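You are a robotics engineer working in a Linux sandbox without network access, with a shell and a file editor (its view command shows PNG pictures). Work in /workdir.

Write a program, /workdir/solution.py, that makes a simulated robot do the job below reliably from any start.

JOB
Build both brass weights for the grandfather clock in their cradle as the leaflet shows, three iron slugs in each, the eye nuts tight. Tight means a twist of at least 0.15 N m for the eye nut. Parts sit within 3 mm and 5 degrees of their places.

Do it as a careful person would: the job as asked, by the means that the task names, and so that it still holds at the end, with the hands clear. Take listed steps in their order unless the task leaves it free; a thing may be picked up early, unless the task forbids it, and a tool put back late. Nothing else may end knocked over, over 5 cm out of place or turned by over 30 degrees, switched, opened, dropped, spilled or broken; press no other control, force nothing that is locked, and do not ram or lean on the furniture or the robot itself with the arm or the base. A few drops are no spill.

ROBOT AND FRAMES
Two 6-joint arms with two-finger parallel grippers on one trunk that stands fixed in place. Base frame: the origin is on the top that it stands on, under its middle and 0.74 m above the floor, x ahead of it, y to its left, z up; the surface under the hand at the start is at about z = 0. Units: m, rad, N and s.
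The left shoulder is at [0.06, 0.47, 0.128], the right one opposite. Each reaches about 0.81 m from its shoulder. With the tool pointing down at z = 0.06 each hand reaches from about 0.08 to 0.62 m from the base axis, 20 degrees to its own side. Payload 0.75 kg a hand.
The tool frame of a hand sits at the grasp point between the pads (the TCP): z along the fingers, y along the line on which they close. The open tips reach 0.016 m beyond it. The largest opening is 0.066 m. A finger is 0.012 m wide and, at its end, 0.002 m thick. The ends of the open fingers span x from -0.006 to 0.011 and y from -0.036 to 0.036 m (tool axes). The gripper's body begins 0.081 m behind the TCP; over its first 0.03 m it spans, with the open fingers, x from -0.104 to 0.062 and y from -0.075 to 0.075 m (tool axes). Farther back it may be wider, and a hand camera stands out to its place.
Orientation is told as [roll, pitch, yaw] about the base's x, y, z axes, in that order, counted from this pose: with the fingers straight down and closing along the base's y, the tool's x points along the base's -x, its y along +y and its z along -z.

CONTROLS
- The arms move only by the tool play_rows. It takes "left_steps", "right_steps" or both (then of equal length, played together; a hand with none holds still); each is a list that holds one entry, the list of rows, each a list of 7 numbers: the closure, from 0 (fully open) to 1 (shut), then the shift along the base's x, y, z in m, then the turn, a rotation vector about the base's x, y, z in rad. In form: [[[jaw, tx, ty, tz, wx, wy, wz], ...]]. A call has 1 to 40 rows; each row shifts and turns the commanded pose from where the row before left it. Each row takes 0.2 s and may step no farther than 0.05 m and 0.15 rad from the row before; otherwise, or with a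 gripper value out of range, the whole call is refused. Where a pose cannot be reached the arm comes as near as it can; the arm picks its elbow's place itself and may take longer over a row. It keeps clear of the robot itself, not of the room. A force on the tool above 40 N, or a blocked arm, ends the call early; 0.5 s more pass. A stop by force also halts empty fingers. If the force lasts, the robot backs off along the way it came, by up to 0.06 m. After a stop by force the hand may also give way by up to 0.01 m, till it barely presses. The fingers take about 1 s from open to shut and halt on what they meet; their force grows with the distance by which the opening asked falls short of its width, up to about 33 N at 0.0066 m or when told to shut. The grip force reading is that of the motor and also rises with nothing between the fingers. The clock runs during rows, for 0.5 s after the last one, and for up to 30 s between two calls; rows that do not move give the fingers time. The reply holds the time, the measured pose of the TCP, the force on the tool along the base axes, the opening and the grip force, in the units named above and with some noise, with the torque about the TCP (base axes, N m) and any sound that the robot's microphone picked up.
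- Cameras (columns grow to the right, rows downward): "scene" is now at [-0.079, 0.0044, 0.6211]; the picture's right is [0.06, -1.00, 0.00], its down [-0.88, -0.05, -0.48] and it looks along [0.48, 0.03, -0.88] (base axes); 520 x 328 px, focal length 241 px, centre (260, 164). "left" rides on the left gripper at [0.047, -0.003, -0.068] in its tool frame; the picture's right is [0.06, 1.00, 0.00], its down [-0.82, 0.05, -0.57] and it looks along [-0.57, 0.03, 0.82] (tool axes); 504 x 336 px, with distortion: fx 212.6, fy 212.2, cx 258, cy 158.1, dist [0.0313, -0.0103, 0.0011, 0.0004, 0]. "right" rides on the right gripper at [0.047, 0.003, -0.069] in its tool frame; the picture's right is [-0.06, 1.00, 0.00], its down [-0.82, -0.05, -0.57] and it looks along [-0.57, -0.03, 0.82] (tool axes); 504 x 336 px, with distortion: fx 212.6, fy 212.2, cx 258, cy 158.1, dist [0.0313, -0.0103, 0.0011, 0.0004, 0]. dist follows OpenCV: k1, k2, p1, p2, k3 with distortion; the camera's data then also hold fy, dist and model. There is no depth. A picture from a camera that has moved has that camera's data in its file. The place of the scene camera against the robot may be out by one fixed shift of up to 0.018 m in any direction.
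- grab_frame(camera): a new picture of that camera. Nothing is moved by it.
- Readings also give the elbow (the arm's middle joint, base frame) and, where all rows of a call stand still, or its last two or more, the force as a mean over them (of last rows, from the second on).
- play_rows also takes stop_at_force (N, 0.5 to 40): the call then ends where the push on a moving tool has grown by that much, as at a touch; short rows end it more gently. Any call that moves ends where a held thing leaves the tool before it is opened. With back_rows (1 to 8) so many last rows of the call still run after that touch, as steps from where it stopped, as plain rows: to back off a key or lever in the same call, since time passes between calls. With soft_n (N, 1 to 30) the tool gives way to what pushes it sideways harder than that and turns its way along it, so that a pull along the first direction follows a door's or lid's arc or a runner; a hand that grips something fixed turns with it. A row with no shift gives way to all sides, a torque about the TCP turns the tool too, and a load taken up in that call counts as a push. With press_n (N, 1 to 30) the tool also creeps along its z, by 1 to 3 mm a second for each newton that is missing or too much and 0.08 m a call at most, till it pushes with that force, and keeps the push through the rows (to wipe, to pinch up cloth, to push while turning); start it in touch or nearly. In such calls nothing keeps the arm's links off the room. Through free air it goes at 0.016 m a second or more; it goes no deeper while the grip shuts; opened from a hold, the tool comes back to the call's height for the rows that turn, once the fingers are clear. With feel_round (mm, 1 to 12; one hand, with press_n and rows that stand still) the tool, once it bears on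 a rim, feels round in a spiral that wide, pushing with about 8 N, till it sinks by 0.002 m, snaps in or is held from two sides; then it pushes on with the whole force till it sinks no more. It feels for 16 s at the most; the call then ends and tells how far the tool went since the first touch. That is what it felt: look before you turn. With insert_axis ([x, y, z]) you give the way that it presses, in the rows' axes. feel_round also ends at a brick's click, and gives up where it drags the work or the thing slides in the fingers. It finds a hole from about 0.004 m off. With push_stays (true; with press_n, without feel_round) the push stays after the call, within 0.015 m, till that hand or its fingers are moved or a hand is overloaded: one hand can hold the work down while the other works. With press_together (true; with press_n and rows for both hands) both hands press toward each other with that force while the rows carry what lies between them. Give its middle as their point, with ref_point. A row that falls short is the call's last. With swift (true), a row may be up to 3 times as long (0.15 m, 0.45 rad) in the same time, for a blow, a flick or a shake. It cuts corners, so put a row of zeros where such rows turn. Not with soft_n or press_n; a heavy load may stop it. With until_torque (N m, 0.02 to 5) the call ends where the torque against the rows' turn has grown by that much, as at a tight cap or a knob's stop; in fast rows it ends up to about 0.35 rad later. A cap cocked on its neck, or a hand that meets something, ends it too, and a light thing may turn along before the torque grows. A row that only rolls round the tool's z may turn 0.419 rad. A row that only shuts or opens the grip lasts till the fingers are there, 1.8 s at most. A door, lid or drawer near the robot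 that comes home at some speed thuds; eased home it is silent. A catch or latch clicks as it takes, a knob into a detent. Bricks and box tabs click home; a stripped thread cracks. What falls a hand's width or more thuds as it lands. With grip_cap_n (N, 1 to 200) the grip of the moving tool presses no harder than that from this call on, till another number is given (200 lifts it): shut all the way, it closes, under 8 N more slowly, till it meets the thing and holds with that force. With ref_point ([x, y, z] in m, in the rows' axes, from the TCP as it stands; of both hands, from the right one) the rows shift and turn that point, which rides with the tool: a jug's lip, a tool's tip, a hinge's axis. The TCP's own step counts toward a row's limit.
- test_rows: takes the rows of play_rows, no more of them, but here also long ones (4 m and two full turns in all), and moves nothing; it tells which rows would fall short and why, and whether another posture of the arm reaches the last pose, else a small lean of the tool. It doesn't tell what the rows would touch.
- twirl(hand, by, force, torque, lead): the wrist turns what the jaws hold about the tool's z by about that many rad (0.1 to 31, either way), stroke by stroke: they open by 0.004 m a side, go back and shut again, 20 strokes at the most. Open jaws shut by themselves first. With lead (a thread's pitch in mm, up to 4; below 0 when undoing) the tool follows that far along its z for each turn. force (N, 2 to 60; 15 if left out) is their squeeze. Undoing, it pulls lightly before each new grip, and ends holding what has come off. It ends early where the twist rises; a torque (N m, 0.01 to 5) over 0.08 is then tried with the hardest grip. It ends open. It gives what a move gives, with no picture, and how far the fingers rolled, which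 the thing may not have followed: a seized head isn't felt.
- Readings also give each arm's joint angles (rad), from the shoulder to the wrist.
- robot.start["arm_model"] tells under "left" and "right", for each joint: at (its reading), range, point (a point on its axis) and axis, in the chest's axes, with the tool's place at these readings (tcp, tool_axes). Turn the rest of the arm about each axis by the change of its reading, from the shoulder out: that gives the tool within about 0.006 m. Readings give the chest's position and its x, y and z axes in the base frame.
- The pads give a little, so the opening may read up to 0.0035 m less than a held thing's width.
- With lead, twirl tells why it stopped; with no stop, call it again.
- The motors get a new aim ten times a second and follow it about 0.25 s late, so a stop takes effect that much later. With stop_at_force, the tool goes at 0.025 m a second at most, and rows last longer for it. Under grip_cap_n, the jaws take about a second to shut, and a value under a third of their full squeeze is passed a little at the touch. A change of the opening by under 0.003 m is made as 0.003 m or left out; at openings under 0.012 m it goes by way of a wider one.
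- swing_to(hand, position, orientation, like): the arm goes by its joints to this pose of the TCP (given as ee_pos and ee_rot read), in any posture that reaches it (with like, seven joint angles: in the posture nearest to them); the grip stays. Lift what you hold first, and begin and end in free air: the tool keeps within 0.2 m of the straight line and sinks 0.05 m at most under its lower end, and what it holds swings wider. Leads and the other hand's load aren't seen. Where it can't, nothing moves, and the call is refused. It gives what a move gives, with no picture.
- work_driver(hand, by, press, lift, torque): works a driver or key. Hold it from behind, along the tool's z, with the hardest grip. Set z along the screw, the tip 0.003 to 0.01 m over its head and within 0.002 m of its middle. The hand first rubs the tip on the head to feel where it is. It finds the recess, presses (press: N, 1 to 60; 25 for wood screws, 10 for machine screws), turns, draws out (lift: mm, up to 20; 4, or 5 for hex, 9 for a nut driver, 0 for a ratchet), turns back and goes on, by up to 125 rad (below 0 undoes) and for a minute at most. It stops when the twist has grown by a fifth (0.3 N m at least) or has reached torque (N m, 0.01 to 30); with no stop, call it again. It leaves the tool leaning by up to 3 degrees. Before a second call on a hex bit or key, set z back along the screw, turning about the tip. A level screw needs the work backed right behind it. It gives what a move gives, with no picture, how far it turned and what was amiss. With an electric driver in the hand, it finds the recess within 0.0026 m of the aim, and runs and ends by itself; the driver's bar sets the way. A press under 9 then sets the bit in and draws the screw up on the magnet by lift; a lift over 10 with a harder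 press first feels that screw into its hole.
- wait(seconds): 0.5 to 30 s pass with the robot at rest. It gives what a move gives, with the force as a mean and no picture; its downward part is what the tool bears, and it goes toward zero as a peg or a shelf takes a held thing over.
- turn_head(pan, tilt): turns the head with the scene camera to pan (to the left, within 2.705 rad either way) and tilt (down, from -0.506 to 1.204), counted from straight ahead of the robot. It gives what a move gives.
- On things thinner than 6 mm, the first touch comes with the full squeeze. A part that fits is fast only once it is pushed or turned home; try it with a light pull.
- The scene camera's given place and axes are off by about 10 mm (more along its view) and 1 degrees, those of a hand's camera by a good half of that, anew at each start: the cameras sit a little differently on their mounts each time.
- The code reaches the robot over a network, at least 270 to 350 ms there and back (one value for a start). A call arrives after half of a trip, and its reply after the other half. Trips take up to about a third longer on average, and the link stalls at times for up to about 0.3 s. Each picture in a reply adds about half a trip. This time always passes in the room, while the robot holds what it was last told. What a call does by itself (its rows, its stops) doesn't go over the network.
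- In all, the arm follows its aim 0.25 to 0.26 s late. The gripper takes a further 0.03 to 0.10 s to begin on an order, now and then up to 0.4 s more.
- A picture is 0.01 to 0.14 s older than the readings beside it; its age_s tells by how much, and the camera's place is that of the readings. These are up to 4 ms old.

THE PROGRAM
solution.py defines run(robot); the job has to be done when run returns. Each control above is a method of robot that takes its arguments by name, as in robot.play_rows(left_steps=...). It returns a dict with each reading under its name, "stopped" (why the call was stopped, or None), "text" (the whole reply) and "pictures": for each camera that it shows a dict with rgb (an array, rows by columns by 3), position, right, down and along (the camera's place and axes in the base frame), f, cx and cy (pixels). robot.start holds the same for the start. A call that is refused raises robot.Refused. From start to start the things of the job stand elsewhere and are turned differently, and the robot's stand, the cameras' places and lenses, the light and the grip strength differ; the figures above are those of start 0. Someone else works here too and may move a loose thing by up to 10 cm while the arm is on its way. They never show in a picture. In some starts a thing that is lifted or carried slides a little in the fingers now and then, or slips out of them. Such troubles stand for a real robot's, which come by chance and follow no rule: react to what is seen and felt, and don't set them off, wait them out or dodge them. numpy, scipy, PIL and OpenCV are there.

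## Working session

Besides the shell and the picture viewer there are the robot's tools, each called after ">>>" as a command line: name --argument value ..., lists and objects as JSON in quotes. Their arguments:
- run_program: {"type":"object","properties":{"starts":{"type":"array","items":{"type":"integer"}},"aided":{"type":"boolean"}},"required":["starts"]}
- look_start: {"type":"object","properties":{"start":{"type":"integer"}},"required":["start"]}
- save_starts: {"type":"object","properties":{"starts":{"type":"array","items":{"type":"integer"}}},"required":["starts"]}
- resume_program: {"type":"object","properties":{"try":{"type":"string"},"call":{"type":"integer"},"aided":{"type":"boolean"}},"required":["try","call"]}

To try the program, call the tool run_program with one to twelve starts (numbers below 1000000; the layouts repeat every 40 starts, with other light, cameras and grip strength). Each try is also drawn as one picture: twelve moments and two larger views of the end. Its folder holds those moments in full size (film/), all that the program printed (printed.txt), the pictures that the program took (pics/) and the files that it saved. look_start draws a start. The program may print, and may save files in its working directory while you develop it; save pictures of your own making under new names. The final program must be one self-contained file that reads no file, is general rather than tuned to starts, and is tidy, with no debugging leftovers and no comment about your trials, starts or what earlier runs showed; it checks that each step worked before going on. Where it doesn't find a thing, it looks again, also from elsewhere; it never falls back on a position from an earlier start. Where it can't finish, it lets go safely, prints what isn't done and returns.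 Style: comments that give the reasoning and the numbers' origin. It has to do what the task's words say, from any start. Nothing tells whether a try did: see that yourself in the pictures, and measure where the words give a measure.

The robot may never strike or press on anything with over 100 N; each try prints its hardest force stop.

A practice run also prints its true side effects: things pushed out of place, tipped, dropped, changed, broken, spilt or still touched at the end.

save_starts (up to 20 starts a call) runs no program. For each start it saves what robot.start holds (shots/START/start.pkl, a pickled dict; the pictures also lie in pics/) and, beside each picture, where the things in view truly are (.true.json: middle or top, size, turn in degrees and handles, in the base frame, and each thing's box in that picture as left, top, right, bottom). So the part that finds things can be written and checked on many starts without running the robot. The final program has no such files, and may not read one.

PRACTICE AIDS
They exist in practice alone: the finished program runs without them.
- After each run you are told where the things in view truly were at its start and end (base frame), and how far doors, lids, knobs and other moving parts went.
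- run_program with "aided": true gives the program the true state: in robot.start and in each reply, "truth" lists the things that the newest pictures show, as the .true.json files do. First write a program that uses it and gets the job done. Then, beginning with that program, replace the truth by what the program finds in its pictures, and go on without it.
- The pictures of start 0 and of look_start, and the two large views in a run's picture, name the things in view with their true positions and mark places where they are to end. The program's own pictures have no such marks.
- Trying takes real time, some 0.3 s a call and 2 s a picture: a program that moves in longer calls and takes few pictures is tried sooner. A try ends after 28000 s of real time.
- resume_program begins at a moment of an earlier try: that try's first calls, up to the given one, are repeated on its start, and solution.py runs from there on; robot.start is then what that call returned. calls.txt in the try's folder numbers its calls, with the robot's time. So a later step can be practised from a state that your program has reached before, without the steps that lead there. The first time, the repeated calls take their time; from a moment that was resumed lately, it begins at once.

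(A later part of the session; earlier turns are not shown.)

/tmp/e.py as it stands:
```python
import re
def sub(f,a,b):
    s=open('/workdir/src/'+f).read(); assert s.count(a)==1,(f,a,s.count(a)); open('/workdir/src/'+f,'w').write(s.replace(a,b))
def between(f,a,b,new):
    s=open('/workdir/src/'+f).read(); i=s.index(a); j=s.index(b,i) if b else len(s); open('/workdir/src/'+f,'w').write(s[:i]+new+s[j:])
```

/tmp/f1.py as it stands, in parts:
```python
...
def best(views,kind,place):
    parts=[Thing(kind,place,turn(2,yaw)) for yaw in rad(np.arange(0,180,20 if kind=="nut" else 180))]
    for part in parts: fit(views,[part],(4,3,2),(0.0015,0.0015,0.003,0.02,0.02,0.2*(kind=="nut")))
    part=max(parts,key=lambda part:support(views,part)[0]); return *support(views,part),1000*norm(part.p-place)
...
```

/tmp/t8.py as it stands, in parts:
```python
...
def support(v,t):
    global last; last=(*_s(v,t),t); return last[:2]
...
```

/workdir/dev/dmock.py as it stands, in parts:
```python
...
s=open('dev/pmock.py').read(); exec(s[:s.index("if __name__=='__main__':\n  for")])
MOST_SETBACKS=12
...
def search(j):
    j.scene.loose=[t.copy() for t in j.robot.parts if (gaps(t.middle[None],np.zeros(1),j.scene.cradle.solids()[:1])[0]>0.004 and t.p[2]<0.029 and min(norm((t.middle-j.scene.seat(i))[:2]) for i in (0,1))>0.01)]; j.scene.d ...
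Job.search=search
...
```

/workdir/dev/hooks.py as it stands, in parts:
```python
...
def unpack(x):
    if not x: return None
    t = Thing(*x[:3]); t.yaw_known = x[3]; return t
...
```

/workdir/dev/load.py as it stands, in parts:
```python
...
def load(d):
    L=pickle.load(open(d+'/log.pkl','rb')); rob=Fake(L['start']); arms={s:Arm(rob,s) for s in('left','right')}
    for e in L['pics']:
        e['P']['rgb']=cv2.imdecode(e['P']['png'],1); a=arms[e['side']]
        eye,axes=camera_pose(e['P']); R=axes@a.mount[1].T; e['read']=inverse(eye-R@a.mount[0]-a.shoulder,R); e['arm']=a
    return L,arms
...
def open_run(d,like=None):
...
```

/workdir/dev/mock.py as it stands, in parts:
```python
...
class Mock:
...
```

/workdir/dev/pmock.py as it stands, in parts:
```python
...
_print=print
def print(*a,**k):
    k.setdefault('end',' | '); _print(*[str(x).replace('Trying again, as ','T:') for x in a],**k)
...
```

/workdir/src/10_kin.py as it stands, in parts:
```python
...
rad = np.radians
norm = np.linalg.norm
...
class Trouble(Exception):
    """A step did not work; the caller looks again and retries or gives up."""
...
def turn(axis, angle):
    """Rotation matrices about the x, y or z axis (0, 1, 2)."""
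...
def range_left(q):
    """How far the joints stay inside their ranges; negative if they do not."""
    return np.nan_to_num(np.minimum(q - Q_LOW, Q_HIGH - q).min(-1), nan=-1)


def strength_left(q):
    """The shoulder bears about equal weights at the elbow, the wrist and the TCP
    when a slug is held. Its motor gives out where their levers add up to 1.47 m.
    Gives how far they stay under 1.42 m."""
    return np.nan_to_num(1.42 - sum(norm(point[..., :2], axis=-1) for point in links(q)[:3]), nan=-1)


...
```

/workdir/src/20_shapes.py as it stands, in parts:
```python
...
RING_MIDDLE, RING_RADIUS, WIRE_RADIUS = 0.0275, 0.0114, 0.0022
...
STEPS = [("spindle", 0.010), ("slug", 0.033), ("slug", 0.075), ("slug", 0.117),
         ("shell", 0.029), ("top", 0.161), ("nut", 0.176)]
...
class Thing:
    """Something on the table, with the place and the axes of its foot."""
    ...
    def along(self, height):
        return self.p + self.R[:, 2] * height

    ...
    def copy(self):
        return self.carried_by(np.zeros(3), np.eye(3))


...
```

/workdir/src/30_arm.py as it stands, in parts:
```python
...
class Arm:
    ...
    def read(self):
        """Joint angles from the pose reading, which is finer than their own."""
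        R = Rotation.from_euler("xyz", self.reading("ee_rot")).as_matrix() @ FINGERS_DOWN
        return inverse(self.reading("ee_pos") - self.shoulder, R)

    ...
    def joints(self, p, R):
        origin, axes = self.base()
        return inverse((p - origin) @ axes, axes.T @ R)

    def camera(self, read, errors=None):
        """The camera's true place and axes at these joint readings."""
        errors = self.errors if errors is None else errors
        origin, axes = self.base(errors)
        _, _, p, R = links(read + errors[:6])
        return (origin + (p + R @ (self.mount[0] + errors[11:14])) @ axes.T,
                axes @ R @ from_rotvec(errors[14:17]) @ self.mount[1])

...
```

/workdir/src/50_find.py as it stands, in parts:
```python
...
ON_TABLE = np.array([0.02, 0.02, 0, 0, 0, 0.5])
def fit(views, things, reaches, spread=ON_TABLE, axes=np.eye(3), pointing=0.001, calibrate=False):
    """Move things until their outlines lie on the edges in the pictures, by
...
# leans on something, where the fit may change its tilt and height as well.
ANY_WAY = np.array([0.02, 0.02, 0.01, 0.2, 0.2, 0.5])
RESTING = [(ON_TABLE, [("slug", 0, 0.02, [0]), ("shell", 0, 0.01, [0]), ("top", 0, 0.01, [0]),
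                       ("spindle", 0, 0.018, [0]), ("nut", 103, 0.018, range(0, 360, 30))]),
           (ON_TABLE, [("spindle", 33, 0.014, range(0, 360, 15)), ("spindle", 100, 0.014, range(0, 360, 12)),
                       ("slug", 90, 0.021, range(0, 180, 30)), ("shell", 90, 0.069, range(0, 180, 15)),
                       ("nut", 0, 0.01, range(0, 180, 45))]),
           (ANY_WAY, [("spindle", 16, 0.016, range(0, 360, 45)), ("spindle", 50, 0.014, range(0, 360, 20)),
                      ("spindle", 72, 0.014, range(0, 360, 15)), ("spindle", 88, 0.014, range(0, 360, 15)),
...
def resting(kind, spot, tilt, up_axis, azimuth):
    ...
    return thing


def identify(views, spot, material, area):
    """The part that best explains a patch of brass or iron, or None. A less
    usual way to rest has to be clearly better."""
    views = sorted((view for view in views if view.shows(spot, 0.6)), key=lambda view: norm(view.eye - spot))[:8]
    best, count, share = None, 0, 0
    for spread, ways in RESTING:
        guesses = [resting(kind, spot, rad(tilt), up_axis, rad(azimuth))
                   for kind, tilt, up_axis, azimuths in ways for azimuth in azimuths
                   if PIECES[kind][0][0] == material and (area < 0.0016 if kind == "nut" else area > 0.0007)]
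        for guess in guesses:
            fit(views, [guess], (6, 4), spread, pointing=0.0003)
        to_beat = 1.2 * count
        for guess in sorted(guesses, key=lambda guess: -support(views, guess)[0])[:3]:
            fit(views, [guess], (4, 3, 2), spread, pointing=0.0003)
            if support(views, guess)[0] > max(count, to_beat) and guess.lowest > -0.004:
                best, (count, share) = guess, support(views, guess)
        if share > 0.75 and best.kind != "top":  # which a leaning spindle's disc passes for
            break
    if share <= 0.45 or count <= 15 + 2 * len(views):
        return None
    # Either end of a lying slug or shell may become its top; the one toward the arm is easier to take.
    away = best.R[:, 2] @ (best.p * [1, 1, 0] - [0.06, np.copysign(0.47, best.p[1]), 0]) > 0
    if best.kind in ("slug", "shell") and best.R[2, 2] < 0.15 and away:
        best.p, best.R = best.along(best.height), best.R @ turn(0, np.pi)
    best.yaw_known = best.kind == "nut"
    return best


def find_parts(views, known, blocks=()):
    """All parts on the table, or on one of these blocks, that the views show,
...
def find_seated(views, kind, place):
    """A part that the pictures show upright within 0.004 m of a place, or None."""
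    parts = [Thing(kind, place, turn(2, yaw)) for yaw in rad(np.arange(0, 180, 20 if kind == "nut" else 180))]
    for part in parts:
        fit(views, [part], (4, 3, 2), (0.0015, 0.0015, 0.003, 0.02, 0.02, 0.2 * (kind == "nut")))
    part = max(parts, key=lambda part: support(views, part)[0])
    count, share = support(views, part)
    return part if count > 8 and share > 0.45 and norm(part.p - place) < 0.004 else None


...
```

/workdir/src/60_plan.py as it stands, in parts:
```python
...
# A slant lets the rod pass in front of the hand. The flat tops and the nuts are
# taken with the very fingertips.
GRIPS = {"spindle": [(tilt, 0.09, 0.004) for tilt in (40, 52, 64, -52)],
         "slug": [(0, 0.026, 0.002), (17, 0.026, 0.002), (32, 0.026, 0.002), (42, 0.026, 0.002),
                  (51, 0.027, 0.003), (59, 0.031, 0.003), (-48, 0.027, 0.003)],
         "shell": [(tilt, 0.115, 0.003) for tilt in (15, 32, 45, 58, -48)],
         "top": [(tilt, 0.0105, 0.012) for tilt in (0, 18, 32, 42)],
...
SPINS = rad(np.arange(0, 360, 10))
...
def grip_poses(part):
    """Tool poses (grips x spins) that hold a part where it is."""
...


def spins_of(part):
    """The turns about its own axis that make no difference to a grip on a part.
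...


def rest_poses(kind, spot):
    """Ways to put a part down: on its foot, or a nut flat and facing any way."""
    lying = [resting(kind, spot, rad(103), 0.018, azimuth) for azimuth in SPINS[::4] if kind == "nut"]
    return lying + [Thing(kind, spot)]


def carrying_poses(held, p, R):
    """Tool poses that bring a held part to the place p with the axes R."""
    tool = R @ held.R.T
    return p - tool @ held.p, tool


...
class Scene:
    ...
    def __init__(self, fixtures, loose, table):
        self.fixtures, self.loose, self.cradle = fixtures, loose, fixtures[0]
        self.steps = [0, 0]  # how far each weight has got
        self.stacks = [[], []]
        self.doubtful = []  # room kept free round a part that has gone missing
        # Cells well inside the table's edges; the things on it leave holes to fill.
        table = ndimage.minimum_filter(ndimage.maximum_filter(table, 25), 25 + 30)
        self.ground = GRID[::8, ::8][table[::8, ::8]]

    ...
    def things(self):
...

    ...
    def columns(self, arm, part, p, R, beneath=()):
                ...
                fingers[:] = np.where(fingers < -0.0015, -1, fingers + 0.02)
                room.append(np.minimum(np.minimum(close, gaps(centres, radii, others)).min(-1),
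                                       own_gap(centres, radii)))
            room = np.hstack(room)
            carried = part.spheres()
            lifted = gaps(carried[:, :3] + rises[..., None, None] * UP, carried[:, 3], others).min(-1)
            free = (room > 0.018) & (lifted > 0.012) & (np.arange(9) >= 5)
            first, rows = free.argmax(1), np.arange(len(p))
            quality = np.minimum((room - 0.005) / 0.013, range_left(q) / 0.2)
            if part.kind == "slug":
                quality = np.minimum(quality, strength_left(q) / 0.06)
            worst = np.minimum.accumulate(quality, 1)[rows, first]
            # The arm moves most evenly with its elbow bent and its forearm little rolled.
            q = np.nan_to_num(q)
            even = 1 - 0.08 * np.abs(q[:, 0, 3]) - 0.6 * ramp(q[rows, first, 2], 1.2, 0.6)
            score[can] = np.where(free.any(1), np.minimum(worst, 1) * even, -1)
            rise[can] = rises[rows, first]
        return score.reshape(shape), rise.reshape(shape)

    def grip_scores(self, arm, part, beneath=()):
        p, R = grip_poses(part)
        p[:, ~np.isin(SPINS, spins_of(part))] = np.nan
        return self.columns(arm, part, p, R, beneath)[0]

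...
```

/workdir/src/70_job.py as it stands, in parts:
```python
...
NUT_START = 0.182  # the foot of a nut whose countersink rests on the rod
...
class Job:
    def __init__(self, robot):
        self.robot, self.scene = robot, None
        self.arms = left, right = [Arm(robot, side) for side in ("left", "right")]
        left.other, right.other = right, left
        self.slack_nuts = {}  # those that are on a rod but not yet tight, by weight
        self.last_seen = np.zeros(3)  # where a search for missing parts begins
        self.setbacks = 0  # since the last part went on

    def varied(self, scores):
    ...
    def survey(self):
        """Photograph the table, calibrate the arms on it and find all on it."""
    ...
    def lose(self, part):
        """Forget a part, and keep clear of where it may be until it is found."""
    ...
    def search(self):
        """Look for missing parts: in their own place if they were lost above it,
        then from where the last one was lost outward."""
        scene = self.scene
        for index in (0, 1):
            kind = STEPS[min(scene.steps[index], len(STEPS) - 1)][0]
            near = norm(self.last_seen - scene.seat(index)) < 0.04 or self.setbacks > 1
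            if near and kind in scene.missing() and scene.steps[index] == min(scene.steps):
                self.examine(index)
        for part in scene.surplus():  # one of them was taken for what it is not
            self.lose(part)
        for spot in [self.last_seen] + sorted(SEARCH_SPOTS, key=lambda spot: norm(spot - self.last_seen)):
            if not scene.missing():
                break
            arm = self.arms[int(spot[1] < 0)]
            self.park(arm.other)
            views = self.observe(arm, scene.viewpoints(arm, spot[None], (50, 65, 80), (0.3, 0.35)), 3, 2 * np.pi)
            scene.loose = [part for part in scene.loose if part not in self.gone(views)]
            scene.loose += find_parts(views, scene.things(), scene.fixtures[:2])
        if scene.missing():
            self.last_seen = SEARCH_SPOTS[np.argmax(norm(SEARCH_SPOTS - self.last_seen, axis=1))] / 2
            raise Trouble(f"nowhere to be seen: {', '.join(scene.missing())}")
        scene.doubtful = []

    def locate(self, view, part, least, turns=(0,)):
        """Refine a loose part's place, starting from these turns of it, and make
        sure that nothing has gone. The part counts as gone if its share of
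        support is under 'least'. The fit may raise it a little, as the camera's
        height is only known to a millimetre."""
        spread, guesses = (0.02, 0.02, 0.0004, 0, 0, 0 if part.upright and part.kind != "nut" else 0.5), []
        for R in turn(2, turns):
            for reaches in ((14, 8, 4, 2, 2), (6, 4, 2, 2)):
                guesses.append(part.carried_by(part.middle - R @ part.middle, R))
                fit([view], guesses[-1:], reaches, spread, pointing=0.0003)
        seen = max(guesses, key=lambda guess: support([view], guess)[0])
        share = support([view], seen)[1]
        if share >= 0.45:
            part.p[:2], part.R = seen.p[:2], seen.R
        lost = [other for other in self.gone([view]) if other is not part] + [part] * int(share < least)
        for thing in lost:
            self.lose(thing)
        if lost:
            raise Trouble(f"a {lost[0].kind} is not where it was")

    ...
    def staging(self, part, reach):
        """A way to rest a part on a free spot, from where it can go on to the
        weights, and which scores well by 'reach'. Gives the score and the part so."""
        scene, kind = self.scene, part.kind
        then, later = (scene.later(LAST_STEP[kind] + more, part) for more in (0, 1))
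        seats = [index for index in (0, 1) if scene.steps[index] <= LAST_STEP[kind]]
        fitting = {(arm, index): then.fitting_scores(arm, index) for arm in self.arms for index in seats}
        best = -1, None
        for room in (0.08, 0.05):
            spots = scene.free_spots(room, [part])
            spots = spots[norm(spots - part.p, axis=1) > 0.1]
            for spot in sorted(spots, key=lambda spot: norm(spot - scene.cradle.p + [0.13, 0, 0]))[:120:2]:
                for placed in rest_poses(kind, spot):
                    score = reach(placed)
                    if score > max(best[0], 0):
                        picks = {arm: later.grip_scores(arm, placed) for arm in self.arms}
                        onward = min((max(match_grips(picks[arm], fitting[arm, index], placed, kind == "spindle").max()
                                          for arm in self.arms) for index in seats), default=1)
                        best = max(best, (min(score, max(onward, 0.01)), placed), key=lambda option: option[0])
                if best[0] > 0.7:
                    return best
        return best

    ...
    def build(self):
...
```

```bash
cd /workdir; sed -n 70,100p dev/load.py; sed -n 120,160p dev/hooks.py; cat > dev/ev_seat.py <<'E'
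# find_seated: positives (logged) and negatives (same views, part that is not there)
exec(open('dev/load.py').read())
from collections import defaultdict
pos=defaultdict(list); neg=defaultdict(list)
for d in sys.argv[1:]:
    try: L=open_run(d)
    except Exception as e: print(d,'skip'); continue
    for e in L['events']:
        if e[0]!='find_seated': continue
        t=unpack(e[2]); V=L['views'](e[1])
        step=int(np.argmin([abs(h-t.p[2])+(k!=t.kind) for k,h in STEPS]))
        def tryit(kind,h):
            for v in V: v.eye,v.axes=v.arm.camera(v.read)
            place=np.r_[t.p[:2],h]
            parts = [Thing(kind, place, turn(2, yaw)) for yaw in rad(np.arange(0, 180, 20 if kind == "nut" else 180))]
            for part in parts: fit(V, [part], (4, 3, 2), (0.0015, 0.0015, 0.003, 0.02, 0.02, 0.2 * (kind == "nut")))
            part = max(parts, key=lambda part: support(V, part)[0]); c,s=support(V,part)
            return c,s,norm(part.p-place),d[5:],[v.number for v in V]
        pos[t.kind].append(tryit(t.kind,t.p[2]))
        if step<6:
            k,h=STEPS[step+1]; neg[k].append(tryit(k,NUT_START if k=='nut' else h))
ok=lambda r:r[0]>8 and r[1]>0.45 and r[2]<0.004
for k in pos: print('pos',k,len(pos[k]),'share pct',np.percentile([r[1] for r in pos[k]],[0,5,50]).round(2),'fail',[(r[3],r[4],round(r[0]),round(r[1],2)) for r in pos[k] if not ok(r)][:6])
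for k in neg: print('neg',k,len(neg[k]),'share pct',np.percentile([r[1] for r in neg[k]],[50,95,100]).round(2),'false',[(r[3],r[4],round(r[0]),round(r[1],2)) for r in neg[k] if ok(r)][:6])
E
(OMP_NUM_THREADS=1 timeout 1500 python dev/ev_seat.py runs/035_start* runs/033_start* > /tmp/seat.txt 2>&1 &) ; sed -i 's/t.p\[2\]<0.029 and/t.lowest<0.003 and/' dev/dmock.py; grep -n "lowest<" dev/dmock.py | cut -c1-80
```

```text
        e=L['pics'][n]; P=dict(e['P']); P['rgb']=cv2.imdecode(P['png'],1); a=arms[e['side']]
        eye,axes=camera_pose(P); R=axes@a.mount[1].T; v=View(a,P,inverse(eye-R@a.mount[0]-a.shoulder,R)); v.number=n; v.truth=e['truth']
        if screens is not None: v.screens=screens
        return v
    L['view']=view; L['views']=lambda pv:[view(*x) for x in pv]; L['arms']=arms
    return L
def true_of(views,t):
    c=[x for v in views for x in v.truth or [] if KIND.get(x['name'])==t.kind]
    return min(c[::-1],key=lambda x:norm(np.array(x['centre'])-t.middle)) if c else None
def crop(v,things,point,half,s,reach=0,img=None):
    m=draw(v,things,s,reach) if img is None else cv2.resize(img,None,fx=s,fy=s,interpolation=cv2.INTER_NEAREST)
    u=np.nan_to_num(v.project(point[None])[0]); c=((np.array([503,335])-u)*s).astype(int); h=np.array(np.broadcast_to(half,2))*s
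    m=np.pad(m,((h[1]*2,)*2,(h[0]*2,)*2,(0,0))); c=np.clip(c,-h,np.array([504,336])*s+h)+2*h
    return m[c[1]-h[1]:c[1]+h[1],c[0]-h[0]:c[0]+h[0]]
def job_at(d,call):
    src=open('/workdir/dev/hooks.py').read(); exec(src[src.index('def restore'):src.index("@hook(Job, 'survey')")],globals())
    L=pickle.load(open('/workdir/runs/'+d+'/log.pkl','rb')); return restore(None,L['checks'][call])
def room_report(job,arm,q):
    c,r=arm.spheres(q,arm.in_tool()); s=job.scene
    for name,sol in [(t.kind,t.solids()) for t in s.things()]+[('mast',MAST),('bases',ARM_BASES),('table',[TABLE])]:
        g=gaps(c,r,sol)
        if g.min()<0.03: print('   ',name,round(g.min(),4),'sphere',g.argmin())
    print('    other',arm_gap(c,r,arm.other,arm.other.q).min().round(3),'own',own_gap(c,r).round(3),'range',range_left(q).round(2),q.round(2))
_run = run
def run(robot):
    global REC
    REC = robot = Recorder(robot)
    try:
        if not RESUME: return _run(robot)
        job = restore(robot, pickle.load(open('/workdir/runs/%s/log.pkl' % RESUME[0], 'rb'))['checks'][RESUME[1]])
        try: job.build()
        except Trouble as e: print('Giving up', e)
        job.finish(); job.report()
    except Exception: print(traceback.format_exc()[-1500:])
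    finally: robot.save(); print('clock', robot.last.get('clock'), 'calls', robot.n, 'cpu %.0f' % time.process_time())
21:    j.scene.loose=[t.copy() for t in j.robot.parts if (gaps(t.middle[None],np
```

```bash
cd /workdir; sed -n 21p dev/dmock.py; sed -n '/def layout/,/if __name__/p' dev/mock.py | cut -c1-260; sed -n 1,121p src/10_kin.py | grep -v '^\s*$' | sed -n '1,200p' | grep -n -A12 "def attitude\|def range_left\|def strength_left\|^Q_LOW\|^PARK"
```

```text
    j.scene.loose=[t.copy() for t in j.robot.parts if (gaps(t.middle[None],np.zeros(1),j.scene.cradle.solids()[:1])[0]>0.004 and t.lowest<0.003 and min(norm((t.middle-j.scene.seat(i))[:2]) for i in (0,1))>0.01)]; j.scene.doubtful=[]
def layout(s):
    T=[true_thing(t) for t in tt(s)]
    for d in glob.glob('runs/0[2-9][6-9]_start*')+glob.glob('runs/0[3-9]*_start*'):
        if int(d.split('start')[1])%40==s and os.path.exists(d+'/log.pkl') and sum(t.kind in WEIGHT for t in T)<14:
            U=[true_thing(t) for t in truths(pickle.load(open(d+'/log.pkl','rb'))['pics'][:24])]
            if len(U)>len(T): T=U
    b=[t for t in T if t.kind=='board']
    if not b: return None
    c=b[0].p-[.11,.28,0]; c=np.r_[np.round((c[0]-.03)/.05)*.05+.03,np.round((c[1]-.03)/.05)*.05+.03,0]
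    lf=[t for t in T if t.kind=='leaflet'] or [Thing('leaflet',c+[.29,0,0])]
    return [Thing('cradle',c),b[0],lf[0]],[t for t in T if t.kind in WEIGHT]
COL={'brass':(200,160,50),'iron':(60,62,64),'steel':(200,200,205),'wood':(125,90,66),'hole':(25,18,12),'paper':(230,230,230)}
class Mock:
    class Refused(Exception): pass
    def __init__(s,n):
        s.fix,s.parts=layout(n); s.sh={'left':np.array([.06,.47,.128]),'right':np.array([.06,-.47,.128])}
        s.pose={'left':(np.array([.31,.17,.25]),attitude(0.,0.)),'right':(np.array([.33,-.11,.22]),attitude(0.,0.))}
        s.op={'left':.066,'right':.066}; s.held={'left':None,'right':None}; s.clock=0; s.n=0; s.tq=0.12; s.turns={}; s.worst=(1,None)
        ax=np.array([[0,1,0],[-.82,0,-.57],[-.57,0,.82]]).T; u,_,v=np.linalg.svd(ax); s.mount=(np.array([.047,0,-.0685]),u@v)
        s.start=s.reply(); s.start['pictures']={k:s.pic(k) for k in s.pose}
    def reply(s,stop=None):
        r={'stopped':stop,'clock':s.clock}
        for k,(p,R) in s.pose.items():
            r[k+'_ee_pos']=p.copy(); r[k+'_ee_rot']=Rotation.from_matrix(R@FINGERS_DOWN).as_euler('xyz'); r[k+'_opening']=s.op[k]; r[k+'_joint angles']=np.zeros(7); r[k+'_wrist_torque']=[0,0,s.tq]
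        return r
    def swing_to(s,**k): return s.reply()
    def pic(s,k):
        p,R=s.pose[k]; eye=p+R@s.mount[0]; A=R@s.mount[1]; m=np.zeros((336*2,504*2,3),np.uint8)
        u,v=np.meshgrid((np.arange(0,1008,4)+1.5-.5)/2,(np.arange(0,672,4)+1.5-.5)/2); d=np.dstack([(u-258)/212.6,(v-158)/212.6,u*0+1])@A.T
        g=eye-d*(eye[2]/np.minimum(d[...,2:],-1e-6)); c=s.fix[0].p
        tab=(g[...,0]>-.2)&(g[...,0]<c[0]+.45)&(np.abs(g[...,1])<.7)
        m[:]=np.kron(np.where(tab[...,None],np.uint8([101,125,101]),np.uint8([190,180,170])),np.ones((4,4,1),np.uint8))
        P=[(mat,C) for t in s.fix+s.parts for mat,C in t.pieces()]
        def key(x):
            mat,C=x; c=C.mean(0); return -(round(norm((c-eye)[:2])/.03)*1.0)+{'wood':-100,'hole':-99,'steel':0.0,'iron':.1}.get(mat,.2 if c[2]>.04 else -.05)+c[2]*.1
        for mat,C in sorted(P,key=key):
            L=(C-eye)@A
            if L[:,2].max()<.02: continue
            uv=L[:,:2]/np.maximum(L[:,2:],.005)*212.6+[258,158]
            cv2.fillConvexPoly(m,np.int32(np.clip(cv2.convexHull(np.float32(uv))*2+.5,-2e4,2e4)*16),COL[mat],cv2.LINE_8,4)
        m=cv2.GaussianBlur(cv2.resize(m,(504,336),interpolation=cv2.INTER_AREA),(0,0),.6); m[250:,:130]=20; m[250:,380:]=20
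        return dict(rgb=m,position=eye,right=A[:,0],down=A[:,1],along=A[:,2],f=212.6,fy=212.6,cx=258,cy=158)
    def grab_frame(s,camera): s.clock+=.6; s.n+=1; return {'pictures':{camera:s.pic(camera)}}
    def play_rows(s,**kw):
        k='left' if 'left_steps' in kw else 'right'; rows=kw[k+'_steps'][0]; s.clock+=.9+.2*len(rows); s.n+=1
        assert 1<=len(rows)<=40
        for r in rows:
            r=np.array(r); assert np.isfinite(r).all() and norm(r[1:4])<=.05 and 0<=r[0]<=1,r
            p,R=s.pose[k]; assert norm(r[4:])<=.15 or (norm(r[4:])<.419 and abs(unit(r[4:])@R[:,2])>.999),r
            want=(1-r[0])*.066; h=s.held[k]
            if h and want>s.op[k]: s.held[k]=h=None; s.tq=.12
            if not h and want<s.op[k]:
                s.op[k]=want
                for t in s.parts:
                    tip=p+.005*R[:,2]; a=np.clip((tip-t.p)@t.R[:,2],0,t.height); ring=t.kind=='nut' and t.p[2]>.1 and a>.03; w=.004 if ring else WIDTH[t.kind]
                    if t.kind=='nut' and want>0 and want<.002 and norm(t.along(RING_MIDDLE)[:2]-p[:2])<.06: s.dragged=t
                    elif norm(t.along(a)-tip)<.012 and want<w and (t.p[2]<.05 or t.kind=='nut'): s.held[k]=h=(t,t.seen_from(p,R),ring); s.op[k]=w; break
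            if not h: s.op[k]=want
            p2,R2=p+r[1:4],from_rotvec(r[4:])@R; s.pose[k]=p2,R2
            if getattr(s,'dragged',None) and want<.002 and p[2]<.02 and norm(r[1:3])>.003:
                s.dragged.p=s.dragged.p+r[1:4]*[1,1,0]
            if h and not h[2]: t=h[1].carried_by(p2,R2); h[0].p,h[0].R=t.p,t.R
            if h and h[2]:
                a=r[4:]@R[:,2]; s.turns[h[0]]=n=s.turns.get(h[0],0)+a; s.tq=.12+max(0,n-37.7)*.42; h[0].p[2]=.182-min(n,37.7)/6283
                if s.tq>.32 and 'until_torque' in kw: return s.reply('torque')
            H=hand_spheres(s.op[k]); g=gaps(p2+H[:,:3]@R2.T,H[:,3],solids_of([t for t in s.fix+s.parts if norm(t.middle-p2)>.1 and norm(t.middle-p2)<.4])+[TABLE])[FINGER_SPHERES:].min()
            if g<s.worst[0]: s.worst=(round(g,4),s.n)
        return s.reply()
if __name__=='__main__':
23:Q_LOW = np.array([-2.6, -1.7, 0.55, -2.8, 0.32, -2.85])
24-Q_HIGH = np.array([2.6, 1.15, 2.95, 2.8, 2.08, 2.85])
25-FINGERS_DOWN = np.diag([-1.0, 1.0, -1.0])
26-def turn(axis, angle):
27-    """Rotation matrices about the x, y or z axis (0, 1, 2)."""
28-    angle = np.asarray(angle, float)
29-    i, j = (axis + 1) % 3, (axis + 2) % 3
30-    m = np.zeros(angle.shape + (3, 3))
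31-    m[..., axis, axis] = 1
32-    m[..., i, i] = m[..., j, j] = np.cos(angle)
33-    m[..., j, i] = np.sin(angle)
34-    m[..., i, j] = -m[..., j, i]
35-    return m
--
49:def attitude(azimuth, tilt):
50-    """Tool axes with the fingers tilted from straight down toward an azimuth.
51-    They close level; with a positive tilt the camera is on the under side."""
52-    return turn(2, azimuth) @ turn(1, -np.asarray(tilt, float)) @ FINGERS_DOWN
53-def links(q):
54-    """Elbow, wrist, TCP and tool axes, seen from the shoulder, for joint angles
55-    of shape (..., 6)."""
56-    R = turn(2, q[..., 0]) @ turn(1, q[..., 1])
57-    elbow = R @ UPPER_ARM
58-    R = R @ turn(1, q[..., 2])
59-    wrist = elbow + FOREARM * R[..., 2]
60-    R = R @ turn(2, q[..., 3]) @ turn(1, q[..., 4]) @ turn(2, q[..., 5])
61-    return elbow, wrist, wrist + HAND * R[..., 2], R
--
76:def range_left(q):
77-    """How far the joints stay inside their ranges; negative if they do not."""
78-    return np.nan_to_num(np.minimum(q - Q_LOW, Q_HIGH - q).min(-1), nan=-1)
79:def strength_left(q):
80-    """The shoulder bears about equal weights at the elbow, the wrist and the TCP
81-    when a slug is held. Its motor gives out where their levers add up to 1.47 m.
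82-    Gives how far they stay under 1.42 m."""
83-    return np.nan_to_num(1.42 - sum(norm(point[..., :2], axis=-1) for point in links(q)[:3]), nan=-1)
84-def joint_distance(a, b):
85-    return norm((a - b) * [1, 1, 1, 0.5, 0.5, 0.3], axis=-1)
86-def rotation_angle(Ra, Rb):
87-    return np.arccos(np.clip(((Ra * Rb).sum((-1, -2)) - 1) / 2, -1, 1))
```

```bash
cd /workdir; cp -r src bak/src_f; cat > /tmp/c1.py <<'E'
exec(open('/tmp/e.py').read())
sub('60_plan.py','''# taken with the very fingertips.
GRIPS = {"spindle": [(tilt, 0.09, 0.004) for tilt in (40, 52, 64, -52)],
         "slug": [(0, 0.026, 0.002), (17, 0.026, 0.002), (32, 0.026, 0.002), (42, 0.026, 0.002),
                  (51, 0.027, 0.003), (59, 0.031, 0.003), (-48, 0.027, 0.003)],
         "shell": [(tilt, 0.115, 0.003) for tilt in (15, 32, 45, 58, -48)],''','''# taken with the very fingertips. The grips at 90 degrees and more are for a part
# that has tipped over, and only serve to lay it down more handily.
GRIPS = {"spindle": [(tilt, 0.09, 0.004) for tilt in (40, 52, 64, -52)] + [(100, 0.05, 0.004), (-100, 0.05, 0.004)],
         "slug": [(0, 0.026, 0.002), (17, 0.026, 0.002), (32, 0.026, 0.002), (42, 0.026, 0.002),
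                  (51, 0.027, 0.003), (59, 0.031, 0.003), (-48, 0.027, 0.003), (90, 0.021, 0.002), (-90, 0.021, 0.002)],
         "shell": [(tilt, 0.115, 0.003) for tilt in (15, 32, 45, 58, -48)] + [(90, 0.069, 0.003), (-90, 0.069, 0.003)],''')
between('60_plan.py','def rest_poses','def carrying_poses','''def rest_poses(part, spot):
    """Ways to put a part down: on its foot, and a nut or a part that has tipped
    over also on its side, facing any way."""
    tilt, up_axis = LYING.get(part.kind, (0, 0))
    azimuths = SPINS[::4] if part.kind == "nut" or tilt and part.R[2, 2] < 0.3 else []
    return [resting(part.kind, spot, rad(tilt), up_axis, azimuth) for azimuth in azimuths] + [Thing(part.kind, spot)]


''')
sub('60_plan.py','''        p[:, ~np.isin(SPINS, spins_of(part))] = np.nan
''','''        p[~np.isin(SPINS, spins_of(part)) | (R[..., 2, 2] > -0.01)] = np.nan  # the fingers never point up
''')
sub('50_find.py','''ANY_WAY = np.array([0.02, 0.02, 0.01, 0.2, 0.2, 0.5])
RESTING = [(ON_TABLE, [("slug", 0, 0.02, [0]), ("shell", 0, 0.01, [0]), ("top", 0, 0.01, [0]),
                       ("spindle", 0, 0.018, [0]), ("nut", 103, 0.018, range(0, 360, 30))]),
           (ON_TABLE, [("spindle", 33, 0.014, range(0, 360, 15)), ("spindle", 100, 0.014, range(0, 360, 12)),
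                       ("slug", 90, 0.021, range(0, 180, 30)), ("shell", 90, 0.069, range(0, 180, 15)),
                       ("nut", 0, 0.01, range(0, 180, 45))]),''','''ANY_WAY = np.array([0.02, 0.02, 0.01, 0.2, 0.2, 0.5])
LYING = {"spindle": (100, 0.014), "slug": (90, 0.021), "shell": (90, 0.069), "nut": (103, 0.018)}
RESTING = [(ON_TABLE, [("slug", 0, 0.02, [0]), ("shell", 0, 0.01, [0]), ("top", 0, 0.01, [0]),
                       ("spindle", 0, 0.018, [0]), ("nut", *LYING["nut"], range(0, 360, 30))]),
           (ON_TABLE, [("spindle", 33, 0.014, range(0, 360, 15)), ("spindle", *LYING["spindle"], range(0, 360, 12)),
                       ("slug", *LYING["slug"], range(0, 180, 30)), ("shell", *LYING["shell"], range(0, 180, 15)),
                       ("nut", 0, 0.01, range(0, 180, 45))]),''')
between('50_find.py','    # Either end of a lying slug','    best.yaw_known','')
sub('70_job.py','''            scene.loose += find_parts(views, scene.things(), scene.fixtures[:2])
''','''            scene.loose += [self.handier(part) for part in find_parts(views, scene.things(), scene.fixtures[:2])]
''')
sub('70_job.py','''    def locate(self, view''','''    def handier(self, part):
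        """Either end of a lying slug or shell may become its top. Gives the part
        with that end as its top from which the fingers get at it better."""
        if part.kind not in ("slug", "shell") or part.R[2, 2] > 0.15:
            return part
        ends = part, Thing(part.kind, part.along(part.height), part.R @ turn(0, np.pi))
        return max(ends, key=lambda end: max(self.scene.grip_scores(arm, end)[:-2].max() for arm in self.arms))

    def locate(self, view''')
sub('70_job.py','rest_poses(kind, spot)','rest_poses(part, spot)')
sub('../dev/dmock.py','j.scene.loose=[t.copy() for','j.scene.loose=[]; j.scene.loose=[t.copy() for')
sub('../dev/dmock.py',"j.scene.doubtful=[]","j.scene.doubtful=[]\n    for t in list(j.scene.loose):\n        j.scene.loose.remove(t); n=j.handier(t); j.scene.loose.append(n)\n        if n is not t:\n            o=min(j.robot.parts,key=lambda o:norm(o.middle-t.middle)); o.p,o.R=n.p.copy(),n.R.copy()")
E
python /tmp/c1.py; grep -n '"nut", end\|rad(103)' src/*.py; cat /tmp/seat.txt; OMP_NUM_THREADS=1 timeout 500 python dev/dmock.py slug:1 slug:2 slug:3 slug:4 slug:5 spindle:6 spindle:7 2>&1 | cut -c1-330
```

```text
src/70_job.py:437:                        resting("nut", end, rad(103), RING_MIDDLE, bearing(nut.R[:, 2]) + off) for off in (-0.4, 0.4))])
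runs/033_start89 skip
pos spindle 18 share pct [-0.52 -0.27  0.84] fail [('035_start60', [108, 109], -59, np.float64(-0.52)), ('035_start60', [110, 111], -26, np.float64(-0.23))]
pos slug 48 share pct [0.66 0.71 0.84] fail []
pos shell 16 share pct [0.81 0.83 0.9 ] fail []
pos top 16 share pct [0.58 0.61 0.71] fail []
pos nut 36 share pct [-0.43  0.05  0.77] fail [('035_start107', [129, 130], 3, np.float64(0.07)), ('035_start129', [126, 127], -2, np.float64(-0.03)), ('035_start129', [128, 129], -22, np.float64(-0.43))]
neg slug 50 share pct [-0.49 -0.04  0.13] false []
neg shell 16 share pct [-0.39 -0.06  0.12] false []
neg top 16 share pct [-0.04  0.49  0.57] false [('035_start107', [96, 97], 28, np.float64(0.47))]
neg nut 16 share pct [-0.42  0.1   0.11] false []
slug:1 FELL slug 0 [ 0.43 -0.4 ] az 0 T:the slug is not between the fingers. | tilt 0;r nut@6;tilt 6; -> [7, 7] cpu 12 worst 0.0083
slug:2 FELL slug 90 [ 0.34 -0.21] az -160 T:the slug is not between the fingers. | r slu@3;tilt 0;tilt 0; -> [7, 7] cpu 13 worst 0.0147
slug:3 FELL slug 90 [0.09 0.06] az 156 T:the slug is not between the fingers. | r slu@3;tilt 0;r nut@6;tilt 0; -> [7, 7] cpu 21 worst 0.0113
slug:4 r slu@0;FELL slug 90 [0.49 0.06] az -140 T:the slug is not between the fingers. | T:no slug can be reached. | T:no slug can be reached. | T:no slug can be reached. | T:no slug can be reached. | T:no slug can be reached. | T:no slug can be reached. | T:no slug can be reached. | T:no slug can be reached. | T:no slug can be 
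slug:5 d nut@0;r nut@0;FELL slug 0 [ 0.49 -0.05] az 0 T:the slug is not between the fingers. | r slu@3;tilt 0;tilt 2; -> [7, 7] cpu 13 worst 0.0109
spindle:6 FELL spindle 100 [ 0.04 -0.21] az -117 T:the spindle is not between the fingers. | tilt 0;tilt 6; -> [7, 7] cpu 11 worst 0.0086
spindle:7 d nut@0;r nut@0;r slu@2;r slu@3;tilt 0;tilt 2; -> [7, 7] cpu 13 worst 0.0167
```

```bash
cd /workdir; cat > /tmp/t1.py <<'E'
import sys; sys.argv=['x']
exec(open('dev/dmock.py').read())
def why(a):
    kind,seed=a.split(':'); seed=int(seed); n=seed%40+(seed%40==18)
    m=Mock(n); m.want=kind; m.rng=np.random.default_rng(seed)
    global MOST_SETBACKS; MOST_SETBACKS=1
    j=Job(m); j.survey()
    try: j.build()
    except Trouble: pass
    j.search(); s=j.scene; t=min(s.loose,key=lambda t:norm(t.middle-m.fell.middle))
    _print('\ncradle',s.cradle.p,'steps',s.steps,[(o.kind,(o.middle-t.middle)[:2].round(2)) for o in s.things() if norm((o.middle-t.middle)[:2])<.2])
    for arm in j.arms:
        _print(arm.side,s.grip_scores(arm,t).max(1).round(2))
        p,R=grip_poses(t); q=arm.joints(p,R); ok=(np.abs(R[...,2,1])<.3)&(R[...,2,2]<0)
        _print('  range',np.where(ok,range_left(q),-1).max(1).round(2),'strength',np.where(ok,strength_left(q),-1).max(1).round(2))
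import os
for a in os.environ['A'].split(): why(a)
E
A="slug:4" OMP_NUM_THREADS=1 python /tmp/t1.py | cut -c1-400; (OMP_NUM_THREADS=1 timeout 900 python dev/dmock.py slug:11 slug:12 slug:13 slug:14 slug:15 slug:16 slug:17 slug:19 shell:20 shell:21 shell:22 shell:23 shell:24 shell:25 > /tmp/d1.txt 2>&1 &); OMP_NUM_THREADS=1 timeout 500 python dev/dmock.py spindle:26 spindle:27 spindle:28 spindle:29 spindle:30 spindle:31 spindle:32 spindle:33 top:34 top:35 nut:36 nut:37 > /tmp/d2.txt 2>&1; sleep 20; cat /tmp/d1.txt /tmp/d2.txt | sed 's/\(T:[^|]*| \)\1\1*/\1.. /g' | cut -c1-250
```

```text
r slu@0;FELL slug 90 [0.49 0.06] az -140 T:the slug is not between the fingers. | T:no slug can be reached. | T:no slug can be reached. | 
cradle [0.38 0.03 0.  ] steps [3, 4] [('cradle', array([-0.11, -0.03])), ('leaflet', array([ 0.19, -0.03])), ('slug', array([0., 0.])), ('shell', array([ 0.01, -0.19])), ('stack 3', array([-0.11, -0.09])), ('stack 4', array([-0.11,  0.03]))]
left [-1.   -1.   -1.   -1.   -1.   -1.   -0.64 -0.03 -1.  ]
  range [-1.   -0.17  0.03  0.13  0.19  0.24  0.19  0.29  0.29] strength [-1.   -0.08 -0.06 -0.04 -0.02 -0.01 -0.03 -0.   -0.01]
right [-1.   -1.   -1.   -1.   -1.   -1.   -0.75 -1.   -1.  ]
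  range [ 0.02  0.21  0.02  0.14  0.24  0.1   0.28 -1.   -1.  ] strength [-0.01 -0.   -0.01 -0.03 -0.05 -0.08 -0.05 -1.   -1.  ]
slug:11 d nut@0;r nut@0;r nut@0;T:the spindle needs another grip. | FELL slug 90 [ 0.45 -0.13] az -127 T:the slug is not between the fingers. | tilt 0;tilt 0; -> [7, 7] cpu 17 worst 0.0098
slug:12 r she@0;r nut@0;FELL slug 90 [ 0.4  -0.01] az -54 T:the slug is not between the fingers. | T:no slug can be reached. | .. Giving up, as no slug can be reached. |  -> [4, 3] cpu 15 worst 0.0146
<string>:25: RuntimeWarning: invalid value encountered in arccos
slug:13 d nut@0;r nut@0;d nut@0;r nut@0;FELL slug 90 [0.19 0.23] az -179 T:the slug is not between the fingers. | r slu@2;r slu@3;r nut@6;tilt nan;r nut@6;tilt 0; -> [7, 7] cpu 22 worst 0.0148
slug:14 T:the spindle needs another grip. | FELL slug 90 [0.5  0.01] az -161 T:the slug is not between the fingers. | r she@3;T:no slug can be reached. | .. Giving up, as no slug can be reached. |  -> [3, 4] cpu 14 worst 0.0129
slug:15 FELL slug 90 [ 0.45 -0.03] az -86 T:the slug is not between the fingers. | r top@3;T:no slug can be reached. | .. Giving up, as no slug can be reached. |  -> [3, 4] cpu 12 worst 0.0145
slug:16 d nut@0;r nut@0;FELL slug 90 [0.43 0.24] az -136 T:the slug is not between the fingers. | T:no slug can be reached. | .. Giving up, as no slug can be reached. |  -> [3, 4] cpu 13 worst 0.0141
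slug:17 FELL slug 0 [ 0.19 -0.26] az 0 T:the slug is not between the fingers. | r slu@1;d nut@4;r nut@4;tilt 0;r nut@6;tilt 0; -> [7, 7] cpu 32 worst 0.0101
slug:19 d nut@0;r nut@0;T:the spindle needs another grip. | FELL slug 90 [ 0.23 -0.02] az -166 T:the slug is not between the fingers. | tilt 0;tilt 6; -> [7, 7] cpu 16 worst 0.0167
shell:20 d nut@0;r nut@0;FELL shell 90 [0.45 0.11] az -171 T:the shell is not between the fingers. | T:no shell can be reached. | .. Giving up, as no shell can be reached. |  -> [5, 4] cpu 14 worst 0.0199
shell:21 T:the spindle needs another grip. | tilt 0;tilt 0; -> [7, 7] cpu 14 worst 0.0137
shell:22 r slu@0;FELL shell 90 [ 0.26 -0.04] az 56 T:the shell is not between the fingers. | tilt 8;tilt 0; -> [7, 7] cpu 14 worst 0.0137
shell:23 tilt 8;tilt 0; -> [7, 7] cpu 12 worst 0.0137
spindle:26 FELL spindle 100 [0.38 0.21] az 123 T:the spindle is not between the fingers. | r slu@0;T:no spindle can be reached. | .. Giving up, as no spindle can be reached. |  -> [0, 1] cpu 10 worst 0.0421
spindle:27 r she@0;FELL spindle 100 [ 0.38 -0.25] az -49 T:the spindle is not between the fingers. | tilt 0;r nut@6;tilt 6; -> [7, 7] cpu 16 worst 0.0141
spindle:28 r slu@0;d nut@0;r nut@0;FELL spindle 100 [ 0.29 -0.27] az -125 T:the spindle is not between the fingers. | tilt 0;r nut@6;tilt 6; -> [7, 7] cpu 18 worst 0.0102
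spindle:29 FELL spindle 100 [ 0.21 -0.1 ] az -137 T:the spindle is not between the fingers. | T:the spindle needs another grip. | tilt 0;tilt 6; -> [7, 7] cpu 17 worst 0.0096
spindle:30 r nut@0;FELL spindle 100 [ 0.2  -0.17] az -77 T:the spindle is not between the fingers. | tilt 0;tilt 0; -> [7, 7] cpu 15 worst 0.0182
spindle:31 r slu@0;FELL spindle 100 [0.25 0.23] az 14 T:the spindle is not between the fingers. | r she@4;tilt 0;tilt 0; -> [7, 7] cpu 15 worst 0.0158
spindle:32 r she@0;d nut@0;r nut@0;d nut@0;r nut@0;FELL spindle 100 [ 0.2  -0.16] az -164 T:the spindle is not between the fingers. | tilt 0;tilt 6; -> [7, 7] cpu 17 worst 0.0133
spindle:33 r slu@0;FELL spindle 33 [ 0.52 -0.1 ] az 6 T:the spindle is not between the fingers. | tilt 0;r nut@6;tilt 6; -> [7, 7] cpu 14 worst 0.0167
top:34 r slu@2;r slu@3;FELL top 0 [0.25 0.08] az 0 T:the top is not between the fingers. | tilt 0;tilt 2; -> [7, 7] cpu 13 worst 0.0167
top:35 d nut@0;r nut@0;r she@4;FELL top 0 [0.41 0.14] az 0 T:the top is not between the fingers. | T:no top can be reached. | .. Giving up, as no top can be reached. |  -> [6, 5] cpu 17 worst 0.0123
nut:36 d nut@0;r nut@0;d nut@0;r nut@0;r slu@3;d nut@4;r nut@4;FELL nut 103 [ 0.49 -0.17] az -167 T:the nut is not between the fingers. | d nut@6;r nut@6;tilt 0;tilt 2; -> [7, 7] cpu 20 worst 0.0089
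nut:37 tilt 4;tilt 0; -> [7, 7] cpu 14 worst 0.0199
```

```bash
cd /workdir; A="slug:14 slug:15 slug:16 shell:20 spindle:26 top:35" OMP_NUM_THREADS=1 python /tmp/t1.py | grep -v FELL | sed 's/array//g' | cut -c1-260; tail -3 /tmp/d1.txt | sed 's/\(T:[^|]*| \)\1\1*/\1.. /g' | cut -c1-250
```

```text
cradle [ 0.33 -0.07  0.  ] steps [3, 4] [('cradle', ([-0.17, -0.08])), ('leaflet', ([ 0.13, -0.08])), ('slug', ([0., 0.])), ('stack 4', ([-0.17, -0.02]))]
left [-1. -1. -1. -1. -1. -1. -1. -1. -1.]
  range [-0.16  0.02  0.13  0.19  0.22  0.23  0.21 -1.   -1.  ] strength [-0.1  -0.08 -0.06 -0.06 -0.05 -0.05 -0.05 -1.   -1.  ]
right [-1. -1. -1. -1. -1. -1. -1. -1. -1.]
  range [ 0.19  0.32  0.32  0.31  0.34  0.36  0.34 -1.   -1.  ] strength [ 0.01  0.03  0.03  0.02  0.01 -0.01  0.01 -1.   -1.  ]
cradle [ 0.38 -0.02  0.  ] steps [3, 4] [('cradle', ([-0.07,  0.01])), ('slug', ([0., 0.])), ('stack 3', ([-0.07, -0.05])), ('stack 4', ([-0.07,  0.07]))]
left [-1.   -1.   -1.   -1.   -0.9  -0.59 -0.99 -1.   -1.  ]
  range [ 0.18  0.32  0.34  0.34  0.36  0.36  0.36 -1.   -1.  ] strength [ 0.03  0.05  0.05  0.04  0.03  0.02  0.03 -1.   -1.  ]
right [-1. -1. -1. -1. -1. -1. -1. -1. -1.]
  range [-1.   -1.   -1.   -1.   -1.   -1.   -1.    0.26  0.28] strength [-1.   -1.   -1.   -1.   -1.   -1.   -1.   -0.01  0.  ]
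cradle [0.33 0.08 0.  ] steps [3, 4] [('cradle', ([-0.1 , -0.16])), ('board', ([0.01, 0.12])), ('slug', ([0., 0.])), ('stack 4', ([-0.1, -0.1]))]
left [-1.   -1.   -1.   -1.   -1.   -1.   -1.   -0.62 -0.64]
  range [0.28 0.44 0.59 0.67 0.67 0.71 0.67 0.72 0.72] strength [0.28 0.32 0.36 0.39 0.41 0.43 0.41 0.43 0.42]
right [-1. -1. -1. -1. -1. -1. -1. -1. -1.]
  range [-1. -1. -1. -1. -1. -1. -1. -1. -1.] strength [-1. -1. -1. -1. -1. -1. -1. -1. -1.]
cradle [0.33 0.03 0.  ] steps [5, 4] [('cradle', ([-0.12, -0.08])), ('leaflet', ([ 0.18, -0.06])), ('shell', ([0., 0.])), ('stack 5', ([-0.12, -0.14])), ('stack 4', ([-0.12, -0.02]))]
left [-1. -1. -1. -1. -1. -1. -1.]
  range [0.45 0.59 0.58 0.56 0.57 0.51 0.51] strength [0.26 0.3  0.31 0.31 0.31 0.17 0.16]
right [-1. -1. -1. -1. -1. -1. -1.]
  range [ 0.08  0.18  0.2   0.16  0.2  -1.   -1.  ] strength [-0.09 -0.08 -0.09 -0.11 -0.1  -1.   -1.  ]
cradle [0.33 0.08 0.  ] steps [0, 1] [('cradle', ([-0.05, -0.13])), ('board', ([0.06, 0.15])), ('slug', ([-0.17,  0.04])), ('spindle', ([0., 0.])), ('slug', ([-0.05,  0.11])), ('stack 1', ([-0.05, -0.07]))]
left [-1.   -1.   -0.85 -0.81 -0.24 -0.24]
  range [0.48 0.23 0.15 0.22 0.16 0.71] strength [0.64 0.65 0.63 0.64 0.36 0.34]
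right [-1. -1. -1. -1. -1. -1.]
  range [-1. -1. -1. -1. -1. -1.] strength [-1. -1. -1. -1. -1. -1.]
cradle [0.33 0.08 0.  ] steps [6, 5] [('cradle', ([-0.08, -0.06])), ('top', ([0., 0.])), ('stack 6', ([-0.08, -0.12])), ('stack 5', ([-0.08,  0.  ]))]
left [-0.21 -0.9  -0.06 -1.  ]
  range [0.59 0.64 0.64 0.61] strength [0.25 0.35 0.42 0.45]
right [-1. -1. -1. -1.]
  range [-1.   -1.    0.08  0.22] strength [-1.   -1.   -0.15 -0.1 ]
shell:23 tilt 8;tilt 0; -> [7, 7] cpu 12 worst 0.0137
shell:24 FELL shell 90 [ 0.36 -0.15] az -177 T:the shell is not between the fingers. | tilt 0;tilt 0; -> [7, 7] cpu 13 worst 0.0137
shell:25 d nut@0;r nut@0;r nut@0;FELL shell 90 [ 0.43 -0.24] az -138 T:the shell is not between the fingers. | tilt 0;tilt 6; -> [7, 7] cpu 15 worst 0.0087
```

```bash
cd /workdir; cat > /tmp/c2.py <<'E'
exec(open('/tmp/e.py').read())
sub('60_plan.py','''            quality = np.minimum((room - 0.005) / 0.013, range_left(q) / 0.2)
            if part.kind == "slug":
                quality = np.minimum(quality, strength_left(q) / 0.06)
''','''            quality = (room - 0.005) / 0.013
            if part.kind == "slug":
                quality = np.minimum(quality, strength_left(q) / 0.06)
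            quality = np.minimum(quality + 0.4 * self.sparing, range_left(q) / 0.2)
''')
sub('60_plan.py','''        self.doubtful = []  # room kept free round a part that has gone missing
''','''        self.doubtful = []  # room kept free round a part that has gone missing
        self.sparing = False  # whether the margins are cut, as a part is out of reach otherwise
''')
sub('70_job.py','''            for part in parts:
                self.lose(part)
            raise Trouble(f"no {kind} can be reached")''','''            for part in parts:
                self.lose(part)
            scene.sparing = True
            raise Trouble(f"no {kind} can be reached")''')
sub('70_job.py','''            self.setbacks = 0
            if kind == "nut":''','''            self.setbacks, scene.sparing = 0, False
            if kind == "nut":''')
sub('70_job.py','resting("nut", end, rad(103), RING_MIDDLE,','resting("nut", end, rad(LYING["nut"][0]), RING_MIDDLE,')
sub('50_find.py','count > 8 and share > 0.45 and','count > 8 and share > 0.5 and')
E
python /tmp/c2.py; grep -n -B3 -A2 'LYING\["nut"\]\[0\]' src/70_job.py; sed -i "s/print('pos',k,len(pos\[k\]),/print('pos',k,sorted(round(r[1],2) for r in pos[k] if r[1]>0.2)[:4],len(pos[k]),/" dev/ev_seat.py; (OMP_NUM_THREADS=1 timeout 500 python dev/ev_seat.py runs/035_start* runs/033_start* runs/032_start* > /tmp/seat.txt 2>&1 &); OMP_NUM_THREADS=1 timeout 500 python dev/dmock.py slug:4 spindle:26 top:35 slug:16 2>&1 | sed 's/\(T:[^|]*| \)\1\1*/\1.. /g' | cut -c1-250; sleep 100; sed 's/np.float64//g' /tmp/seat.txt | cut -c1-330
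```

```text
434-                room = np.minimum(gaps(way, np.zeros(1), solids), 0.025)
435-                if (room > room[0] - 0.001).all():
436-                    ease = np.mean([max(later.grip_scores(arm, lying).max() for arm in self.arms) for lying in (
437:                        resting("nut", end, rad(LYING["nut"][0]), RING_MIDDLE, bearing(nut.R[:, 2]) + off) for off in (-0.4, 0.4))])
438-                    options.append((ease - 2 * norm(end - eye), end))
439-        plans = [(scene.dragging(arm, nut, end)[0], value, arm, end)
slug:4 r slu@0;FELL slug 90 [0.49 0.06] az -140 T:the slug is not between the fingers. | T:no slug can be reached. | r slu@3;tilt 8;tilt 0; -> [7, 7] cpu 13 worst 0.0122
spindle:26 FELL spindle 100 [0.38 0.21] az 123 T:the spindle is not between the fingers. | r slu@0;T:no spindle can be reached. | r spi@0;tilt 4;tilt 0; -> [7, 7] cpu 24 worst 0.011
top:35 d nut@0;r nut@0;r she@4;FELL top 0 [0.41 0.14] az 0 T:the top is not between the fingers. | T:no top can be reached. | tilt 4;r nut@6;tilt 0; -> [7, 7] cpu 15 worst 0.0105
slug:16 d nut@0;r nut@0;FELL slug 90 [0.43 0.24] az -136 T:the slug is not between the fingers. | T:no slug can be reached. | .. Giving up, as no slug can be reached. |  -> [3, 4] cpu 12 worst 0.0141
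runs/033_start89 skip
pos spindle [(0.7), (0.77), (0.78), (0.8)] 18 share pct [-0.52 -0.27  0.84] fail [('035_start60', [108, 109], -59, (-0.52)), ('035_start60', [110, 111], -26, (-0.23))]
pos slug [(0.66), (0.68), (0.71), (0.71)] 48 share pct [0.66 0.71 0.84] fail []
pos shell [(0.81), (0.83), (0.84), (0.87)] 16 share pct [0.81 0.83 0.9 ] fail []
pos top [(0.58), (0.61), (0.66), (0.67)] 16 share pct [0.58 0.61 0.71] fail []
pos nut [(0.49), (0.54), (0.58), (0.61)] 36 share pct [-0.43  0.05  0.77] fail [('035_start107', [129, 130], 3, (0.07)), ('035_start129', [126, 127], -2, (-0.03)), ('035_start129', [128, 129], -22, (-0.43))]
neg slug 50 share pct [-0.49 -0.04  0.13] false []
neg shell 16 share pct [-0.39 -0.06  0.12] false []
neg top 16 share pct [-0.04  0.49  0.57] false [('035_start107', [96, 97], 28, (0.47))]
neg nut 16 share pct [-0.42  0.1   0.11] false []
```

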